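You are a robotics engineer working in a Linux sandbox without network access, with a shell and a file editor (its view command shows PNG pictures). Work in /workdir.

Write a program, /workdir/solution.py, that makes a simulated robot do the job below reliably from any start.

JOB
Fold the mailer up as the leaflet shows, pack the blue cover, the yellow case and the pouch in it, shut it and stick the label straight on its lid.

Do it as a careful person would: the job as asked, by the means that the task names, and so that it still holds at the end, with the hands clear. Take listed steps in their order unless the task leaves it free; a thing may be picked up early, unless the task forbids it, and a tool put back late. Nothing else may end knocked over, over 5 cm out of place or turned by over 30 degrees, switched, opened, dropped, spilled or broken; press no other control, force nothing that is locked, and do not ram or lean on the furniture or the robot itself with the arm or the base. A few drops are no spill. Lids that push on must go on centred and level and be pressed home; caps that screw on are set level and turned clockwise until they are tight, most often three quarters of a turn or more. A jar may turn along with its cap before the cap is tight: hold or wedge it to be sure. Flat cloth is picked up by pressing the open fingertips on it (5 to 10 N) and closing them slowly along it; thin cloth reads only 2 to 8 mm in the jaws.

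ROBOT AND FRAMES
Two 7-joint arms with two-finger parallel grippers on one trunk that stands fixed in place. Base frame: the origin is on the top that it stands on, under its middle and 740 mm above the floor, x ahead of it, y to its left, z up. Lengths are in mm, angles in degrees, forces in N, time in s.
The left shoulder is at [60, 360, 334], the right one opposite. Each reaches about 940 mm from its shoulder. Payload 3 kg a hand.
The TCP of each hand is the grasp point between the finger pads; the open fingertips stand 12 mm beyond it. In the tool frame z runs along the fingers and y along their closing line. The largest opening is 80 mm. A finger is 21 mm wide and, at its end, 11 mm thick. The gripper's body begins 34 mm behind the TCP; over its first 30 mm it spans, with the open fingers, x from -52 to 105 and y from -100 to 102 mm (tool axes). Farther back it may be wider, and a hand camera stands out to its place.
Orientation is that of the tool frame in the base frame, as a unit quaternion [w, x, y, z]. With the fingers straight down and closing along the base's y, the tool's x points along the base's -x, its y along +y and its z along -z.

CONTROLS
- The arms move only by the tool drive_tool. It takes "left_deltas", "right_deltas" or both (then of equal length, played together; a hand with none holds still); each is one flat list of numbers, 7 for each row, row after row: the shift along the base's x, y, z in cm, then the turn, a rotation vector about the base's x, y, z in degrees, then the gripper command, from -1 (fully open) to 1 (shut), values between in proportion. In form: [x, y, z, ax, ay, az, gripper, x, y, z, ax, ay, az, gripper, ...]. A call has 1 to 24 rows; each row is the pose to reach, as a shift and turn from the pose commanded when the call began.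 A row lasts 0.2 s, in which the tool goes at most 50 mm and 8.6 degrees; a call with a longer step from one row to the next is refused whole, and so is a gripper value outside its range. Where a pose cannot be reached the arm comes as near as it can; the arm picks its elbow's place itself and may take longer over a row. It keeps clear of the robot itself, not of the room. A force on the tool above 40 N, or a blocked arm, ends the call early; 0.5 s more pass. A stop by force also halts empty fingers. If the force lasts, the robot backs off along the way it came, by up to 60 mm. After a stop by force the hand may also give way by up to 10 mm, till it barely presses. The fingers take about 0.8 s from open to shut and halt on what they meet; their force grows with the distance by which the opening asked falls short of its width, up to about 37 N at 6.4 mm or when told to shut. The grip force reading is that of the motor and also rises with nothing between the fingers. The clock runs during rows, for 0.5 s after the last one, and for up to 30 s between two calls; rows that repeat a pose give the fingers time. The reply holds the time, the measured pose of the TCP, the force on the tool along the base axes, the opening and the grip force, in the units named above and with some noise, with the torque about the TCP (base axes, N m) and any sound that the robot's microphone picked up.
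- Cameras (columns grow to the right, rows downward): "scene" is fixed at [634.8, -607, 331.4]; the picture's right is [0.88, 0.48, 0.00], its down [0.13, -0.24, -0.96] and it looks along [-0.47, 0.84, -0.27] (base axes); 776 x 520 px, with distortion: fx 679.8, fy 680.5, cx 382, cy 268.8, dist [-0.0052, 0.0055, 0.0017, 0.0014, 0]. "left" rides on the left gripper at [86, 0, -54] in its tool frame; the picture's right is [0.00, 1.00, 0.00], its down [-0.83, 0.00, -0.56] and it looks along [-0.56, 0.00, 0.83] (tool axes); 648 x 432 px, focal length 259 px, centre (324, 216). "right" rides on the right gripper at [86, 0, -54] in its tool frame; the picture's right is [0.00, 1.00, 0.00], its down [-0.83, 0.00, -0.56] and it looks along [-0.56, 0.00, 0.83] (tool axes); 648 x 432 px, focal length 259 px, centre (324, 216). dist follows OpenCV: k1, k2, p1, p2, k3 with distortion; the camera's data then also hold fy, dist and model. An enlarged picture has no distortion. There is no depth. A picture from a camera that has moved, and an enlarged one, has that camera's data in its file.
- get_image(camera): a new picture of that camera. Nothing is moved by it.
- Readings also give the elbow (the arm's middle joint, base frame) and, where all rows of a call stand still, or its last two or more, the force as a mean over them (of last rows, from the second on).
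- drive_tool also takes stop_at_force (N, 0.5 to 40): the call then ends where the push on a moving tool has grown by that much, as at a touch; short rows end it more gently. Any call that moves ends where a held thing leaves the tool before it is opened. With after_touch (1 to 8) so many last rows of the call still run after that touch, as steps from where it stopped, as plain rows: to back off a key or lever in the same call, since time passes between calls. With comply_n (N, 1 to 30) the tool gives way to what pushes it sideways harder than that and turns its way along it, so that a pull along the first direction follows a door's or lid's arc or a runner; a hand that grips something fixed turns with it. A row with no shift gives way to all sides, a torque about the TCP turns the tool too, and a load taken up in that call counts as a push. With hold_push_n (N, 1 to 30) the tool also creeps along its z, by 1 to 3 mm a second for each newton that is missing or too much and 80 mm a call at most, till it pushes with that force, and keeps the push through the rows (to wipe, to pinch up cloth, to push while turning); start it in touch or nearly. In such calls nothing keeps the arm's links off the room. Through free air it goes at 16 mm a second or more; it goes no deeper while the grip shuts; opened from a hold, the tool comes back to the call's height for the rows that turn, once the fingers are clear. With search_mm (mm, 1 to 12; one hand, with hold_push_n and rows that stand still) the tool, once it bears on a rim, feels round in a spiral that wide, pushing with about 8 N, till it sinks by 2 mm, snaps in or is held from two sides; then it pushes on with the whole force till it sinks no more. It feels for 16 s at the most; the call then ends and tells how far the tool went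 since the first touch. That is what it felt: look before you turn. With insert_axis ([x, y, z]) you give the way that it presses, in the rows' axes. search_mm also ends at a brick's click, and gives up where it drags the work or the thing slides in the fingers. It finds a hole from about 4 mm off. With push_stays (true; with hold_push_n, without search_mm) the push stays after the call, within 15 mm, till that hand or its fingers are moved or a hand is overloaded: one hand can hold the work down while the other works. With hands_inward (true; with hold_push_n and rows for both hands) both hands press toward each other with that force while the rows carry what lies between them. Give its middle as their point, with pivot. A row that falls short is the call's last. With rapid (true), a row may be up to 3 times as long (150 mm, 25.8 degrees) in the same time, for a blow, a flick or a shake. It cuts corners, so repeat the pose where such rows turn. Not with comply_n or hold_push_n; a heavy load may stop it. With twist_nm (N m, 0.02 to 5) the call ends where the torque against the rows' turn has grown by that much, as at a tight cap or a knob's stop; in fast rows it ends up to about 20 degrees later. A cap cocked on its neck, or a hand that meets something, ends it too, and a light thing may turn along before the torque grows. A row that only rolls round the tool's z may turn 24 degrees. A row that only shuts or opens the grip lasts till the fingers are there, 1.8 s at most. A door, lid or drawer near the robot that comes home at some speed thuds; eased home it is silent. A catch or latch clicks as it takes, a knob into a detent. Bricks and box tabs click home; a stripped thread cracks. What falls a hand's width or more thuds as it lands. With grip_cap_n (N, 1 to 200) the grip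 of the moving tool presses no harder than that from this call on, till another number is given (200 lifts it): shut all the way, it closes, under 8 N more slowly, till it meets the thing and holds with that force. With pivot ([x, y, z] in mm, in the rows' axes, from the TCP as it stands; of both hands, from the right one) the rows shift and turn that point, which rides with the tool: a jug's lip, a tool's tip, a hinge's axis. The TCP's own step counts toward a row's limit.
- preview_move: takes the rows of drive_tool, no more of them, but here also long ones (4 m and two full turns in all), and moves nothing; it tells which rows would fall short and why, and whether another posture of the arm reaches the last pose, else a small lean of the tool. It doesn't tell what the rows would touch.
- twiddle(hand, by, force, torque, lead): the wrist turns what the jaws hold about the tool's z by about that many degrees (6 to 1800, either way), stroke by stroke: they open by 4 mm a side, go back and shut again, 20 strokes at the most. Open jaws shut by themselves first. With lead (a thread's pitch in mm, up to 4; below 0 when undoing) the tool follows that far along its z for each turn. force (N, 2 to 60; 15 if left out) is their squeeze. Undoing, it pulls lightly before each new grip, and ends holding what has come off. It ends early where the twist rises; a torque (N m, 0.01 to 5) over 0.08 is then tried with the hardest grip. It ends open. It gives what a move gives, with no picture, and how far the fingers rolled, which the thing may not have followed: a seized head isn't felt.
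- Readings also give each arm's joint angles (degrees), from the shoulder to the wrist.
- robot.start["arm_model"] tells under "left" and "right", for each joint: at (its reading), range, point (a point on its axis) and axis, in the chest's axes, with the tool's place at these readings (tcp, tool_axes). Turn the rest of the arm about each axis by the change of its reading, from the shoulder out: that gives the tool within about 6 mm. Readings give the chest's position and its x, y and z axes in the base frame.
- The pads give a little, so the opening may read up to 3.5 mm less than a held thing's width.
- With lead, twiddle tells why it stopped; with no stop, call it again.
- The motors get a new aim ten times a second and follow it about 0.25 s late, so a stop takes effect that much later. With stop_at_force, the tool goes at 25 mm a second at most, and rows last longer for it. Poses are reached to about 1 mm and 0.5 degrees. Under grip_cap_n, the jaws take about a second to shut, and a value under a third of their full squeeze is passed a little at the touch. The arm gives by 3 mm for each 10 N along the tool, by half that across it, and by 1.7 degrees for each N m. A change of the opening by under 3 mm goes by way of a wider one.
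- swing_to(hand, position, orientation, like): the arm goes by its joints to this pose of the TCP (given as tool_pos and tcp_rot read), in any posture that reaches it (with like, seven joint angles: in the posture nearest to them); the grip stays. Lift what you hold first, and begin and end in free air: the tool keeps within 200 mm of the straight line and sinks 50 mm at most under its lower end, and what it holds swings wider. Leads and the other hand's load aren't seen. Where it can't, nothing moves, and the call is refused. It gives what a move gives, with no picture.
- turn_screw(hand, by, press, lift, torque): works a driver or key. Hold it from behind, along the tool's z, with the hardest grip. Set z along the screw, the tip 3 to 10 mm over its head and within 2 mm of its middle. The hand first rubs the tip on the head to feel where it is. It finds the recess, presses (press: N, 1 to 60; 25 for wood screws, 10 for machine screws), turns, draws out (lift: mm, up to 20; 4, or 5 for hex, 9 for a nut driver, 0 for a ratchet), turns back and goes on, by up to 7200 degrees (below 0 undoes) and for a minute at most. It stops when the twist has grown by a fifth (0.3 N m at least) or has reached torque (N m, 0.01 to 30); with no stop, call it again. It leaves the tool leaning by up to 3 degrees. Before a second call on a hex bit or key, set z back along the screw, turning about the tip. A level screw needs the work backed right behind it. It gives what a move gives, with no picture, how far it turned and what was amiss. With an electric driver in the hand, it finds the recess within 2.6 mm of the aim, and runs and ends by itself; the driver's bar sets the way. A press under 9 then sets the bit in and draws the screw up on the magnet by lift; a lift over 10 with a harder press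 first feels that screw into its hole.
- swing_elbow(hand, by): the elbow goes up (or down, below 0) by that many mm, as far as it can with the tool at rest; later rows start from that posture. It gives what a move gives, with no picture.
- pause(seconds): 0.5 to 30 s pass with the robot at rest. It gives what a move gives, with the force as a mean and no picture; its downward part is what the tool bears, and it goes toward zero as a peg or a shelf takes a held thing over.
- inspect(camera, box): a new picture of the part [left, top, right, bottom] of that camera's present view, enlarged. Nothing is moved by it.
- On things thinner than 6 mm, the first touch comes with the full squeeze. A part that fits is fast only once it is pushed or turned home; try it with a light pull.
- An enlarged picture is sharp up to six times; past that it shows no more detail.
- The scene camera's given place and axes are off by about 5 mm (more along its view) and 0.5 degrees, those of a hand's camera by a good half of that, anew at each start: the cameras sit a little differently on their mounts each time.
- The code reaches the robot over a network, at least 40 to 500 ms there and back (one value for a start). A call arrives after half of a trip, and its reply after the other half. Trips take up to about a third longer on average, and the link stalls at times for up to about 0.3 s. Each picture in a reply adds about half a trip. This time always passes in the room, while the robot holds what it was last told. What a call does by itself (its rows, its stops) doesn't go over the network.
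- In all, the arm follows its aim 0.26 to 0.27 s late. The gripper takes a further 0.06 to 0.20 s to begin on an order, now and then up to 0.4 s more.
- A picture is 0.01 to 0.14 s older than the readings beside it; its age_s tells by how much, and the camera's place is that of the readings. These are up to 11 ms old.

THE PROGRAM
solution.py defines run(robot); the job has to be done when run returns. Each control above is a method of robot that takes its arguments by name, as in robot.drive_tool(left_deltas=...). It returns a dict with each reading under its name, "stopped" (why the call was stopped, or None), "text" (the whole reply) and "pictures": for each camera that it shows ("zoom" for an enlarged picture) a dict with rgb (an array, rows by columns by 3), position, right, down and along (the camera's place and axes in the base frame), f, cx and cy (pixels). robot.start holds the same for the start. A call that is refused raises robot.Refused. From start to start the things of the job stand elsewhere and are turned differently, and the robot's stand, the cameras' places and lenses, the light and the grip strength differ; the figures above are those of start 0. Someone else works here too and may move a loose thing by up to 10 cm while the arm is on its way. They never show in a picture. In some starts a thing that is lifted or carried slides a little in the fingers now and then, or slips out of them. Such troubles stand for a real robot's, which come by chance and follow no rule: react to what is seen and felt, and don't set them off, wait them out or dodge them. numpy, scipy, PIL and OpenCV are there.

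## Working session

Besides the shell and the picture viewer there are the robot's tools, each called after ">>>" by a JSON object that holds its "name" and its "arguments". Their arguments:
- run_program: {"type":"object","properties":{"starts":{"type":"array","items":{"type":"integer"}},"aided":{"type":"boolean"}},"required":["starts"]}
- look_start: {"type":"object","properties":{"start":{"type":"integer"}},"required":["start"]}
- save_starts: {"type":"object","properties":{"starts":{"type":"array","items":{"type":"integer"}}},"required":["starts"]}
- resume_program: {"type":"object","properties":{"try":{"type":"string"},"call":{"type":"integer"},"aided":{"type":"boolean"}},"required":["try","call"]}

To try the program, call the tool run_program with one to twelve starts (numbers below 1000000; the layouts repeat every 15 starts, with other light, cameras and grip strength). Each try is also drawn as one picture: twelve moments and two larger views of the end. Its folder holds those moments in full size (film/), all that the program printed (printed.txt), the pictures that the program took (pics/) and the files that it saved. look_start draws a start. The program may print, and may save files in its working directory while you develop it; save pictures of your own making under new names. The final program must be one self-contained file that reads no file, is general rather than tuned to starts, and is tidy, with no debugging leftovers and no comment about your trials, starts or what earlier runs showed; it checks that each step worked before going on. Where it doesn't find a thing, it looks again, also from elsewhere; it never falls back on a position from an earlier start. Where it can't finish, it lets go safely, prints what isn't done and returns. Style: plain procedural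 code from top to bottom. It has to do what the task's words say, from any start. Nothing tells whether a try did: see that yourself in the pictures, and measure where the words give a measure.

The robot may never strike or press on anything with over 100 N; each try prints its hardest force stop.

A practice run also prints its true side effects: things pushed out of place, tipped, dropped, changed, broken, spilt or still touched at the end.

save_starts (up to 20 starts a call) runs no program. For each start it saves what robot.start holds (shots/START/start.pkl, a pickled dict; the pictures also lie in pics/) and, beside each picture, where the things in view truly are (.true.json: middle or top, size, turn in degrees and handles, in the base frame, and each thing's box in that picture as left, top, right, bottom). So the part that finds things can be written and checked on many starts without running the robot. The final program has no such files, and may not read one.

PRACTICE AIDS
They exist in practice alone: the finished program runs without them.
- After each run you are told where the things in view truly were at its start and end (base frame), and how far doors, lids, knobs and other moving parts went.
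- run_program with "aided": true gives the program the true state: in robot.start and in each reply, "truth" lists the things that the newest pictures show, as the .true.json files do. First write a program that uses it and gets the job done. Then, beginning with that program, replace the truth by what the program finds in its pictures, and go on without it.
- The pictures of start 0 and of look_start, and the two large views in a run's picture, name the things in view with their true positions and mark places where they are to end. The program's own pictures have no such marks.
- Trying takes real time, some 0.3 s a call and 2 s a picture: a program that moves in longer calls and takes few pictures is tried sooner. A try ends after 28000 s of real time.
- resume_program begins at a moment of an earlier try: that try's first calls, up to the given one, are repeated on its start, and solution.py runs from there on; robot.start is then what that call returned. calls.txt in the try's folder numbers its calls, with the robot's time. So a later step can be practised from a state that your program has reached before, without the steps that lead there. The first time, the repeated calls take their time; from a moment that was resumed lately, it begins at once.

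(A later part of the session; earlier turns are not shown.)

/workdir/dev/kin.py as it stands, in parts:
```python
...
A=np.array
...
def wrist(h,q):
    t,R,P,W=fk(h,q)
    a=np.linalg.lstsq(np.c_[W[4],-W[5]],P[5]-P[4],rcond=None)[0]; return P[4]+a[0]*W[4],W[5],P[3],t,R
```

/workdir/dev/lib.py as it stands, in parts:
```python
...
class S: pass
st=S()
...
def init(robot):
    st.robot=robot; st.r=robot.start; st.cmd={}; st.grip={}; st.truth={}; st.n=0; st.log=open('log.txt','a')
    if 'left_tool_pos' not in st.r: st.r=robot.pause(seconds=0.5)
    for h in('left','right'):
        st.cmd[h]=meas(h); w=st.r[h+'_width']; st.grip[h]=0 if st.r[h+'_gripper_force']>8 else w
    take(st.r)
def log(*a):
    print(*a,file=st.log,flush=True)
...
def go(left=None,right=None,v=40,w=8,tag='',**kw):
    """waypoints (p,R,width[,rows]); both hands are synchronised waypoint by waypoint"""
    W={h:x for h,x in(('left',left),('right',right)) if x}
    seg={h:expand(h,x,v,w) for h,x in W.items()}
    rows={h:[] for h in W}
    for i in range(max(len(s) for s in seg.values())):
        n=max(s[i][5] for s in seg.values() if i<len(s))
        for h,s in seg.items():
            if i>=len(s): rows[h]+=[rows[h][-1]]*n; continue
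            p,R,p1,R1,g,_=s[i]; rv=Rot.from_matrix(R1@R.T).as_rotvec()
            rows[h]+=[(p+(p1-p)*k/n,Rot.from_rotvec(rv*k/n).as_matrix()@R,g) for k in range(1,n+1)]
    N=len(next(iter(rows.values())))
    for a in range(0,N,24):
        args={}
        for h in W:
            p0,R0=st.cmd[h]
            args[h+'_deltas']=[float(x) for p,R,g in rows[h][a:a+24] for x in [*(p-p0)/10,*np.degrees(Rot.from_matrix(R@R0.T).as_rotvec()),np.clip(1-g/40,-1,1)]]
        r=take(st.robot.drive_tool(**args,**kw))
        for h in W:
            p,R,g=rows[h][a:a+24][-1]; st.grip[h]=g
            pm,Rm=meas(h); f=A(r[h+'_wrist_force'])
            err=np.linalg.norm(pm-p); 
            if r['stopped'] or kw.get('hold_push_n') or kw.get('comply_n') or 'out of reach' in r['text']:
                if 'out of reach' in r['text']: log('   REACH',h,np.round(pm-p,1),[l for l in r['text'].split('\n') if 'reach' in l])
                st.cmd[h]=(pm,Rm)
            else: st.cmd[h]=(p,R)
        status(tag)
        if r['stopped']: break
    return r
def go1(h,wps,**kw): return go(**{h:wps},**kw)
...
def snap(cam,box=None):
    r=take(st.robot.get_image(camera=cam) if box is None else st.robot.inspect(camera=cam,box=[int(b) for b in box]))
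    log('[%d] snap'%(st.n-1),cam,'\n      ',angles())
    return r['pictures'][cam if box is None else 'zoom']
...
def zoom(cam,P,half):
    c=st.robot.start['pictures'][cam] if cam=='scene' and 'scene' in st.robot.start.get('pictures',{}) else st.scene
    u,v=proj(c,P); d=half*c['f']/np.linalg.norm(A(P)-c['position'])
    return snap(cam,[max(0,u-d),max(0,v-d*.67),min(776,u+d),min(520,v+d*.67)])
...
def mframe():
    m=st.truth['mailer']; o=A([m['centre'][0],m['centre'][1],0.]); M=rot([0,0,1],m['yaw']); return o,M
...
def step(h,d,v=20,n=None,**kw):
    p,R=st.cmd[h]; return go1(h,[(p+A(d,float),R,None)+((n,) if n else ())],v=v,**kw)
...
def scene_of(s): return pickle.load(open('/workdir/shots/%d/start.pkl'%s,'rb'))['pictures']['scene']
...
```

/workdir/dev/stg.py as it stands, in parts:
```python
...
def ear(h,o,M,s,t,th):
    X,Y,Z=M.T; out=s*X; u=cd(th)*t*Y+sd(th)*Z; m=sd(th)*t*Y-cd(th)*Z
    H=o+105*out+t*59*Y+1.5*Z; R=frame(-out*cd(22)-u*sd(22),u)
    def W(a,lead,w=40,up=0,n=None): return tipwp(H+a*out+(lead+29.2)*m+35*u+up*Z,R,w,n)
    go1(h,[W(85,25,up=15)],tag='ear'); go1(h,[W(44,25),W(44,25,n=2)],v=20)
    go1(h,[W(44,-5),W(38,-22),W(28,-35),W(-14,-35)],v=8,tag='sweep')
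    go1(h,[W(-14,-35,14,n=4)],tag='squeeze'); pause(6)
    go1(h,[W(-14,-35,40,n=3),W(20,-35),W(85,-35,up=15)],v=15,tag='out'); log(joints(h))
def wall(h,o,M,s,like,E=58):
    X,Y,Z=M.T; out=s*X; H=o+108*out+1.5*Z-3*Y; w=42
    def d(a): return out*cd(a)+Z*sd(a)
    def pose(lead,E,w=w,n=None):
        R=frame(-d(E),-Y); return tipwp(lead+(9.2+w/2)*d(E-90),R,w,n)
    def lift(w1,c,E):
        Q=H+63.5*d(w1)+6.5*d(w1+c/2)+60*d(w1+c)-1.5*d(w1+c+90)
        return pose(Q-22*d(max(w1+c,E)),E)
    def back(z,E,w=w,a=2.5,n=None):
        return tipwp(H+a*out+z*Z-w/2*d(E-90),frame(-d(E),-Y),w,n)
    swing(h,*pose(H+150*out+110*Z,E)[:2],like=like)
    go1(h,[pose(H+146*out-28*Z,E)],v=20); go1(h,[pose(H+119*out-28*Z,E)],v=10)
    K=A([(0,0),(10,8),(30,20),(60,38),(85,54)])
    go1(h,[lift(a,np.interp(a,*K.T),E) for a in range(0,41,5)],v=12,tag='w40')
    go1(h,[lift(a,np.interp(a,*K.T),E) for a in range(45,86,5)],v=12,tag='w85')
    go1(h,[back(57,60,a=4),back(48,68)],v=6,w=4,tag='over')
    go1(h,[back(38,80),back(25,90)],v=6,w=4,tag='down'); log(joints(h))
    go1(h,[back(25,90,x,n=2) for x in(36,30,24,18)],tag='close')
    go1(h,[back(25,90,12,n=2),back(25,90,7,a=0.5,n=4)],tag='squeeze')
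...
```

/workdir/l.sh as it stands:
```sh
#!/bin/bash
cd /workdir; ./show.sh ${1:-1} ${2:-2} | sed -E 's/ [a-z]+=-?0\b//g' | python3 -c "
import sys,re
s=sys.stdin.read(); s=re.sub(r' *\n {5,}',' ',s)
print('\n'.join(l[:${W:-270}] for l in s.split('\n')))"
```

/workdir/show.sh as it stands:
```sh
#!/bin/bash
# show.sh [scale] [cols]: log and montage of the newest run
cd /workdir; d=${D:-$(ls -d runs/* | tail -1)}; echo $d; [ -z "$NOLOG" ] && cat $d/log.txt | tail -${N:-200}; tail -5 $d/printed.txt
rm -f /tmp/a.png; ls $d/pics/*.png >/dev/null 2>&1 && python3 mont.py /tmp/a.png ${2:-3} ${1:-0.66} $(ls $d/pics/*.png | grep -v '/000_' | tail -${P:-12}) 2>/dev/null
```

```bash
cd /workdir; ./l.sh 2>&1 | sed -E 's/\| R [^M]*//'
```

```text
runs/032_start11
[1 t64]  | L [328.5, 424.9, 108.9] F[1.5, 0.0, -0.6] w59.6 M[315, 334, 2] y-179 t0 bw=78 lbe=-1 l=-14
[2 t69] swing q=[-7.1, 63.2, -28.5, 77.1, 35.3, 138.7, -89.6] | L [490.0, 492.7, 120.6] F[-0.5, 0.0, 0.1] w59.6 M[315, 334, 2] y-179 t0 bw=78 lbe=-1 l=-14
[3 t71]  | L [428.6, 472.5, 4.3] F[0.3, 1.3, 0.4] w29.5 M[315, 334, 2] y-179 t0 bw=78 lbe=-1
[4 t73]  | L [408.7, 450.8, 2.4] F[0.0, 0.0, -0.0] w29.5 M[315, 334, 2] y-179 t0 bw=78 lbe=-1 l=-14
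[5 t74]  | L [408.7, 450.9, 2.3] F[0.1, -0.2, 0.2] w2.6 M[315, 334, 2] y-179 t0 bw=77 lbe=-1 l=-14
[6 t78] F90 | L [409.0, 394.6, 57.3] F[0.8, 0.1, 2.7] w2.6 M[315, 332, 2] y-179 t1 bw=75 fw=88 lbe=-1 lfe=2 l=-14
[57, 48, -58, 130, 34, 78, -32]
[7 t83] slide | L [423.0, 181.4, 56.4] F[0.9, -0.6, 2.5] w2.6 M[334, 250, 2] y110 t1 bw=75 fw=90 lbe=-1 lfe=1 l=-14
[90, 44, -51, 128, 10, 62, -43]
[8 t85] F50 | L [456.2, 193.6, 44.0] F[0.1, 0.3, -0.2] w2.6 M[334, 251, 2] y110 t1 bw=73 fw=50 lbe=-1 lfe=1 l=-14
[9 t87]  | L [493.1, 169.4, 71.1] F[-0.3, -1.1, 0.6] w39.4 M[334, 251, 2] y110 t0 bw=72 fw=49 lbe=-1 lfe=1 l=-14
[59, 54, -37, 94, 14, 98, -74]
[10 t90]  | L [409.5, 377.2, 71.2] F[-0.1, 0.4, -0.2] w39.4 M[334, 251, 2] y110 t0 bw=72 fw=49 lfe=1 l=-14 rbe=-1
[11 t92]  | L [390.1, 356.0, 37.3] F[0.0, -0.1, -0.3] w39.4 M[334, 251, 2] y110 t0 bw=72 fw=49 lfe=1 l=-14 rbe=-1
[12 t93]  | L [390.1, 356.0, 37.3] F[0.0, -0.2, 0.1] w2.6 M[334, 250, 2] y110 t0 bw=72 fw=49 lfe=1 l=-14 rbe=-1
[13 t96] F90 | L [362.3, 345.9, 49.7] F[-0.1, -0.4, 1.5] w2.6 M[334, 250, 3] y110 t1 bw=72 fw=88 lfe=1 l=-14 rbe=-1
[47, 10, -38, 163, 90, 22, -149]
[14] snap scene M[334, 250, 3] y110 t1 bw=72 fw=88 lfe=1 l=-14 rbe=-1
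```

```bash
cd /workdir; python3 - <<'EOF'
import sys; sys.path.insert(0,'/workdir/dev')
import kin,numpy as np
np.set_printoptions(precision=1,suppress=True)
for h,q in(('left',[47,10,-38,163,90,22,-149]),):
    w,a,e,t,R=kin.wrist(h,q); print(h,'W',w,'ax',a,'E',e,'tcp',t,'top',t-210*R[:,2],'cheek',w-120*a)
EOF
sed -i 's/H=o+108\*out+1.5\*Z-3\*Y; w=42/H=o+108*out+1.5*Z-5*Y; w=42/; s/H+146\*out-28\*Z/H+146*out-18*Z/; s/H+119\*out-28\*Z/H+121*out-18*Z/; s/Q-22\*d(max/Q-20*d(max/' dev/stg.py
cat > solution.py <<'EOF'
import sys; sys.path.insert(0,'/workdir/dev')
from stg import *
def run(robot):
    init(robot); st.scene=scene_of(11); st.grip['left']=0
    o,M=mframe(); o=A([334,250,0.])
    step('left',-1.5*Z,n=3)
    ear('right',o,M,-1,-1,90); ear('right',o,M,-1,1,87)
    step('right',A([80,-40,100]))
    wall('right',o,M,-1,[-29,45,48,150,-50,0,-127]); zoom('scene',A([340,180,50]),200); snap('right')
EOF
python3 - <<'EOF'
s=open('/workdir/dev/lib.py').read()
s=s.replace("""        if r['stopped']: break
    return r""","""        if r['stopped'] and not kw.get('stop_at_force') or 'out of reach' in r['text']:
            if st.strict: snap('scene'); raise SystemExit('stopped: '+tag)
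        if r['stopped']: break
    return r""").replace("st=S()","st=S(); st.strict=True")
open('/workdir/dev/lib.py','w').write(s)
EOF
```

```text
left W [324.9 323.1 269.9] ax [-1.   0.2 -0.2] E [178.3 307.7 633.9] tcp [364.5 344.7  49.5] top [343.6 406.6 249.1] cheek [441.4 301.7 288.8]
```

>>> {"name": "resume_program", "arguments": {"try": "032_start11", "call": 33, "aided": true}}

```text
start 11: the program ran to its end; ended at 163 s after 25 calls; force stops 0; side effects: order box front is still touched; order box left side is still touched; order box left inner is still touched; picture: runs/033_start11/film.png
truly, at the start (base frame, mm): mailer middle [254.0, 264.0, 2.0], turned 91.0 degrees; blue cover middle [135.0, -120.0, 14.0], turned 88.0 degrees; mailer inside top [250.0, 263.0, 3.0], turned 91.0 degrees; yellow case middle [212.0, -122.0, 14.0], turned 88.0 degrees; pouch middle [285.0, -124.0, 14.0], turned 88.0 degrees; label middle [233.0, 601.0, 75.0], turned 101.0 degrees; mailer right front ear middle [341.0, 397.0, 2.0], turned to -0.0 degrees (shut 90.0, open 0.0); mailer right inner wall middle [250.0, 473.0, 2.0], turned to 0.0 degrees (shut 90.0, open 0.0); mailer right wall top middle [251.0, 438.0, 2.0], turned to 0.0 degrees (shut 90.0, open 0.0); mailer right outer wall middle [251.0, 403.0, 2.0], turned to -0.0 degrees (shut 90.0, open 0.0); mailer front wall middle [345.0, 265.0, 2.0], turned to -0.0 degrees (shut 90.0, open 0.0); label feeder middle [196.0, 594.0, 38.0], turned 101.0 degrees; mailer left front ear middle [346.0, 134.0, 2.0], turned to -0.0 degrees (shut 90.0, open 0.0); mailer right back ear middle [162.0, 393.0, 2.0], turned to 0.0 degrees (shut 90.0, open 0.0)
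truly, at the end (base frame, mm): mailer middle [334.0, 248.0, 2.0], turned 110.0 degrees; blue cover middle [165.0, -86.0, 14.0], turned 88.0 degrees; mailer inside top [330.0, 246.0, 4.0], turned 110.0 degrees; yellow case middle [242.0, -89.0, 14.0], turned 88.0 degrees; pouch middle [315.0, -91.0, 14.0], turned 88.0 degrees; mailer left inner wall middle [367.0, 157.0, 40.0], turned to 117.8 degrees (shut 90.0, open 0.0); mailer left outer wall middle [371.0, 146.0, 34.0], turned to 89.9 degrees (shut 90.0, open 0.0); mailer left front ear middle [402.0, 160.0, 34.0], turned to 89.6 degrees (shut 90.0, open 0.0); mailer left wall top middle [370.0, 148.0, 68.0], turned to 49.7 degrees (shut 90.0, open 0.0); mailer left back ear middle [333.0, 135.0, 37.0], turned to 89.5 degrees (shut 90.0, open 0.0); mailer right front ear middle [344.0, 391.0, 33.0], turned to 0.1 degrees (shut 90.0, open 0.0); mailer front wall middle [390.0, 268.0, 35.0], turned to 88.4 degrees (shut 90.0, open 0.0); mailer right outer wall middle [286.0, 379.0, 3.0], turned to 0.3 degrees (shut 90.0, open 0.0); mailer right wall top middle [274.0, 412.0, 3.0], turned to 0.0 degrees (shut 90.0, open 0.0); mailer back wall middle [272.0, 225.0, 32.0], turned to 78.2 degrees (shut 90.0, open 0.0); mailer left lid wing middle [284.0, 101.0, 115.0], turned to 1.2 degrees (shut 90.0, open 0.0)
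truly, parts that move: mailer right front ear turns from 90 (shut) to 0 (open) degrees: -0 at the start, -0 to 0.1 on the way, 0.1 at the end; mailer right inner wall turns from 90 (shut) to 0 (open) degrees: 0 at the start, 0 to 0 on the way, -0 at the end; mailer right wall top turns from 90 (shut) to 0 (open) degrees: 0 at the start, 0 to 0 on the way, 0 at the end; mailer right outer wall turns from 90 (shut) to 0 (open) degrees: -0 at the start, -0 to 0.4 on the way, 0.3 at the end; mailer front wall turns from 90 (shut) to 0 (open) degrees: -0 at the start, -0 to 90 on the way, 88.4 at the end; mailer left front ear turns from 90 (shut) to 0 (open) degrees: -0 at the start, -0 to 145.4 on the way, 89.6 at the end; mailer right back ear turns from 90 (shut) to 0 (open) degrees: 0 at the start, -1 to 0 on the way, -0.9 at the end; mailer back wall turns from 90 (shut) to 0 (open) degrees: 77.7 at the start, 71.8 to 88.4 on the way, 78.2 at the end
```

```bash
cd /workdir; ./l.sh 2>&1 | sed -E 's/\| L \[[^F]*F/LF/'
```

```text
runs/033_start11
[1 t97]  LF[-1.0, -0.1, 1.0] w2.5 | R [417.3, -196.8, 298.8] F[-0.5, -0.5, 0.3] w0.0 M[334, 250, 3] y110 t1 bw=72 fw=88 l=-14 rbe=-1
[2 t100] ear LF[0.4, 0.6, 1.4] w2.5 | R [510.2, 96.0, 52.7] F[1.2, -0.5, 0.2] w39.9 M[333, 250, 3] y110 t1 bw=72 fw=88 rbe=-1
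[3 t102]  LF[0.2, -0.2, 1.3] w2.5 | R [495.3, 134.5, 39.0] F[-0.1, 0.6, -0.3] w39.9 M[333, 250, 3] y110 t1 bw=72 fw=88 rbe=-1
[4 t106] sweep LF[-0.3, 1.5, 1.2] w2.5 | R [418.9, 169.3, 40.3] F[-0.9, -1.3, 0.1] w40.3 M[333, 250, 3] y110 t1 fw=88 lbe=-1 lfe=122 rbe=-1
[5 t108] squeeze LF[-0.7, 0.2, 1.5] w2.5 | R [419.3, 168.7, 40.0] F[0.7, -0.5, -0.2] w12.7 M[332, 250, 3] y110 t1 fw=88 lbe=-1 lfe=145 rbe=-1
[6 t115] pause LF[-0.7, 1.1, 1.8] w2.5 | R [419.0, 169.0, 40.1] F[0.6, -0.8, -0.1] w14.3 M[333, 250, 3] y110 t1 fw=88 lbe=-1 lfe=143 rbe=-1
[7 t118] out LF[-0.5, -0.5, 0.9] w2.5 | R [454.1, 75.7, 54.4] F[-0.2, -0.8, -0.3] w40.4 M[333, 250, 3] y110 t1 fw=88 lbe=-1 lfe=85 rbe=-1
[28, 40, 5, 117, 91, 62, 25]
[8 t120] ear LF[-0.8, 1.3, 0.9] w2.5 | R [296.5, 18.4, 52.7] F[0.2, -0.1, -0.7] w40.4 M[333, 250, 3] y110 t1 fw=88 lbe=-1 rbe=-1
[9 t121]  LF[0.4, -0.2, 1.2] w2.5 | R [283.9, 55.5, 41.4] F[3.0, -5.2, 14.1] w40.4 M[334, 250, 3] y110 t1 fw=88 lbe=-1 rbe=-1
[10 t125] sweep LF[-0.1, 3.3, 2.1] w2.5 | R [318.2, 132.4, 40.8] F[1.8, -2.7, -0.3] w40.4 M[333, 250, 3] y110 t1 bw=85 fw=89 lbe=118 lfe=85 llw=1
[11 t128] squeeze LF[0.6, 3.2, 0.8] w2.5 | R [317.7, 132.7, 40.7] F[-0.4, -3.2, -0.5] w15.9 M[334, 250, 3] y110 t1 bw=88 fw=89 lbe=140 lfe=85 llw=-1
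[12 t134] pause LF[0.7, 3.3, 0.8] w2.5 | R [318.2, 133.2, 40.6] F[-0.8, -3.1, -0.4] w17.6 M[333, 250, 3] y110 t1 bw=88 fw=89 lbe=136 lfe=85 llw=1
[13 t137] out LF[1.2, 1.0, 1.6] w2.5 | R [352.6, 38.4, 54.7] F[0.4, 0.5, 0.1] w40.0 M[333, 250, 3] y110 t1 fw=88 lbe=84 lfe=85 llw=1 rbe=-1
[27, 31, 9, 136, 100, 60, 10]
[14 t139]  LF[0.3, 1.2, 0.9] w2.5 | R [431.7, 0.0, 157.6] F[-0.1, -0.2, -0.7] w40.0 M[333, 250, 3] y110 t1 bw=78 fw=88 llw=1 rbe=-1
[15 t144] swing q=[-39.3, 50.8, 65.2, 138.8, -37.7, 20.9, -148.1] | R [438.4, -21.0, 105.7] F[-0.2, -0.5, -0.3] w40.0 M[333, 250, 3] y110 t1 bw=77 fw=88 rbe=-1
[16 t146]  LF[-0.1, 0.7, 1.2] w2.5 | R [436.5, -17.6, -22.3] F[-0.3, 0.1, -0.1] w42.0 M[333, 250, 3] y110 t1 bw=77 fw=88 rbe=-1
[17 t147]  LF[-1.3, 4.1, 1.7] w2.5 | R [428.0, 4.1, -21.5] F[0.7, -3.7, -0.2] w41.4 M[333, 251, 3] y110 t1 bw=76 fw=88 lfe=85 liw=-6 low=3 lwt=-5 rbe=-1
[18 t151] w40 LF[-0.5, 3.0, 0.2] w2.5 | R [410.9, 53.1, 77.3] F[0.8, -2.9, 1.7] w41.9 M[334, 250, 3] y110 t1 fw=89 lbe=84 lfe=85 liw=14 llw=1 low=32 lwt=29 rbe=-1
[19 t154] w85 LF[-1.6, 1.4, 0.5] w2.5 | R [377.7, 144.7, 92.2] F[0.3, -1.9, 0.7] w41.5 M[333, 250, 3] y110 t1 fw=88 lbe=92 lfe=90 liw=11 llw=1 low=90 lwt=31 rbe=-1
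[20 t156] over LF[-0.2, 2.6, -1.9] w2.5 | R [372.0, 161.4, 71.0] F[1.5, -0.7, 4.3] w42.1 M[333, 250, 2] y110 t1 bw=76 fw=89 lbe=99 lfe=90 liw=29 llw=1 low=90 lwt=64
[21 t158] down LF[-0.4, -1.2, 0.2] w2.5 | R [368.8, 168.3, 40.6] F[-0.5, 2.5, 1.9] w45.5 M[333, 249, 2] y110 t1 bw=76 fw=89 lbe=90 lfe=90 liw=98 llw=1 low=89 lwt=41
[24, 46, 36, 110, -43, 39, -113]
[22 t161] close LF[1.1, -4.8, 1.0] w2.5 | R [373.0, 157.5, 39.8] F[0.0, 4.1, 1.0] w22.2 M[334, 248, 3] y110 t1 bw=77 fw=88 lbe=90 lfe=90 liw=117 llw=1 low=90 lwt=42
[23 t162] squeeze LF[1.5, -5.4, 0.6] w2.5 | R [374.6, 154.5, 39.5] F[-1.1, 6.8, 1.1] w16.7 M[334, 248, 2] y110 t1 bw=78 fw=88 lbe=90 lfe=90 liw=118 llw=1 low=90 lwt=49
[24] snap scene M[334, 248, 2] y110 t1 bw=78 fw=88 lbe=90 lfe=90 liw=118 llw=1 low=90 lwt=49
[25] snap right M[334, 248, 2] y110 t1 bw=78 fw=88 lbe=90 lfe=90 liw=118 llw=1 low=90 lwt=50
```

```bash
cd /workdir
cat > solution.py <<'EOF'
import sys; sys.path.insert(0,'/workdir/dev')
from stg import *
def run(robot):
    init(robot); st.scene=scene_of(11); st.grip['left']=0; st.grip['right']=14
    step('right',0*Z,n=3)
    for k in range(6): step('right',-2*Z,n=3); log(st.r['text'][-200:] if 'click' in st.r['text'] else '')
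    st.grip['right']=6; step('right',0*Z,n=5)
    zoom('scene',A([370,150,50]),120); snap('right',[224,100,524,300])
EOF
```

```text
(no output)
```

>>> {"name": "resume_program", "arguments": {"try": "033_start11", "call": 56, "aided": true}}

```text
start 11: the program crashed; ended at 167 s after 5 calls; force stops 0; side effects: order box front is still touched; order box left roll is still touched; order box left inner is still touched; picture: runs/034_start11/film.png
truly, at the start (base frame, mm): mailer middle [254.0, 264.0, 2.0], turned 91.0 degrees; blue cover middle [135.0, -120.0, 14.0], turned 88.0 degrees; mailer inside top [250.0, 263.0, 3.0], turned 91.0 degrees; yellow case middle [212.0, -122.0, 14.0], turned 88.0 degrees; pouch middle [285.0, -124.0, 14.0], turned 88.0 degrees; label middle [233.0, 601.0, 75.0], turned 101.0 degrees; mailer right front ear middle [341.0, 397.0, 2.0], turned to -0.0 degrees (shut 90.0, open 0.0); mailer right inner wall middle [250.0, 473.0, 2.0], turned to 0.0 degrees (shut 90.0, open 0.0); mailer right wall top middle [251.0, 438.0, 2.0], turned to 0.0 degrees (shut 90.0, open 0.0); mailer right outer wall middle [251.0, 403.0, 2.0], turned to -0.0 degrees (shut 90.0, open 0.0); mailer front wall middle [345.0, 265.0, 2.0], turned to -0.0 degrees (shut 90.0, open 0.0); label feeder middle [196.0, 594.0, 38.0], turned 101.0 degrees; mailer left front ear middle [346.0, 134.0, 2.0], turned to -0.0 degrees (shut 90.0, open 0.0); mailer right back ear middle [162.0, 393.0, 2.0], turned to 0.0 degrees (shut 90.0, open 0.0)
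truly, at the end (base frame, mm): mailer middle [334.0, 249.0, 2.0], turned 110.0 degrees; blue cover middle [160.0, -76.0, 14.0], turned 86.0 degrees; mailer inside top [330.0, 247.0, 4.0], turned 110.0 degrees; yellow case middle [236.0, -82.0, 14.0], turned 86.0 degrees; pouch middle [309.0, -87.0, 14.0], turned 86.0 degrees; mailer left inner wall middle [368.0, 156.0, 38.0], turned to 120.5 degrees (shut 90.0, open 0.0); mailer left outer wall middle [372.0, 147.0, 34.0], turned to 90.2 degrees (shut 90.0, open 0.0); mailer left front ear middle [402.0, 162.0, 33.0], turned to 89.8 degrees (shut 90.0, open 0.0); mailer left wall top middle [370.0, 150.0, 67.0], turned to 52.1 degrees (shut 90.0, open 0.0); mailer left back ear middle [335.0, 137.0, 36.0], turned to 89.7 degrees (shut 90.0, open 0.0); mailer right front ear middle [344.0, 392.0, 33.0], turned to 0.1 degrees (shut 90.0, open 0.0); mailer front wall middle [390.0, 269.0, 34.0], turned to 88.9 degrees (shut 90.0, open 0.0); mailer right outer wall middle [285.0, 380.0, 3.0], turned to 0.3 degrees (shut 90.0, open 0.0); mailer right wall top middle [273.0, 413.0, 3.0], turned to 0.0 degrees (shut 90.0, open 0.0); mailer back wall middle [274.0, 226.0, 33.0], turned to 81.1 degrees (shut 90.0, open 0.0); mailer left lid wing middle [291.0, 104.0, 117.0], turned to 0.9 degrees (shut 90.0, open 0.0)
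truly, parts that move: mailer right front ear turns from 90 (shut) to 0 (open) degrees: -0 at the start, -0 to 0.1 on the way, 0.1 at the end; mailer right inner wall turns from 90 (shut) to 0 (open) degrees: 0 at the start, 0 to 0 on the way, -0 at the end; mailer right wall top turns from 90 (shut) to 0 (open) degrees: 0 at the start, 0 to 0 on the way, 0 at the end; mailer right outer wall turns from 90 (shut) to 0 (open) degrees: -0 at the start, -0 to 0.3 on the way, 0.3 at the end; mailer front wall turns from 90 (shut) to 0 (open) degrees: -0 at the start, -0 to 88.9 on the way, 88.9 at the end; mailer left front ear turns from 90 (shut) to 0 (open) degrees: -0 at the start, -0 to 142.9 on the way, 89.8 at the end; mailer right back ear turns from 90 (shut) to 0 (open) degrees: 0 at the start, -1 to 0 on the way, -0.9 at the end; mailer back wall turns from 90 (shut) to 0 (open) degrees: 71.8 at the start, 71.8 to 88.3 on the way, 81.1 at the end
stopped:
```

```bash
cd /workdir; ./l.sh 2>&1 | sed -E 's/\| L \[[^F]*F/LF/'
```

```text
runs/034_start11
[1 t163]  LF[0.8, -2.7, 0.4] w2.5 | R [373.7, 155.5, 41.1] F[-0.5, 2.5, 0.2] w17.0 M[334, 249, 3] y110 t1 bw=79 fw=88 lbe=90 lfe=90 liw=116 low=90 lwt=51
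[2 t165]  LF[1.1, -3.6, -1.4] w2.5 | R [374.4, 154.7, 39.8] F[1.2, 3.7, 6.0] w15.8 M[334, 248, 2] y110 t1 bw=80 fw=89 lbe=90 lfe=90 liw=116 low=90 lwt=53

[3 t166]  LF[0.6, -2.9, -1.6] w2.5 | R [374.5, 154.6, 39.4] F[-0.7, 1.1, 7.0] w15.3 M[334, 248, 2] y110 t1 bw=80 fw=89 lbe=90 lfe=90 liw=116 low=90 lwt=54

[4 t167]  LF[0.8, -2.9, 0.3] w2.5 | R [375.2, 154.0, 36.3] F[-1.1, 2.5, 1.9] w14.6 STOP:stopped in row 3 (right hand): the held thing left the tool; the commanded pose is now the measured one M[334, 249, 2] y110 t0 bw=81 fw=89 lbe=90 lfe=90 liw=1
[5] snap scene M[334, 249, 2] y110 t0 bw=81 fw=89 lbe=90 lfe=90 liw=120 low=90 lwt=52
stopped: 
```

View /tmp/a.png

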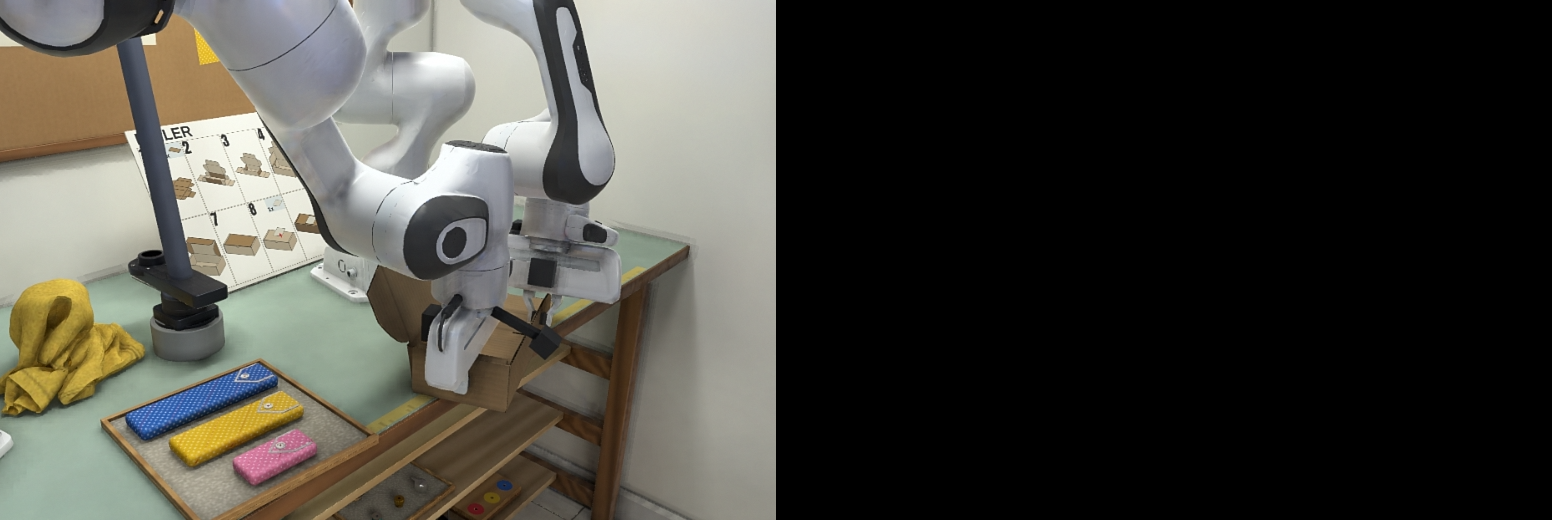

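```bash
cd /workdir; ls; ls dev
```

```text
dev
dry.py
l.sh
mont.py
pics
runs
shots
show.sh
solution.py
start0
__pycache__
kin.py
lib.py
stg.py
tools.py
```

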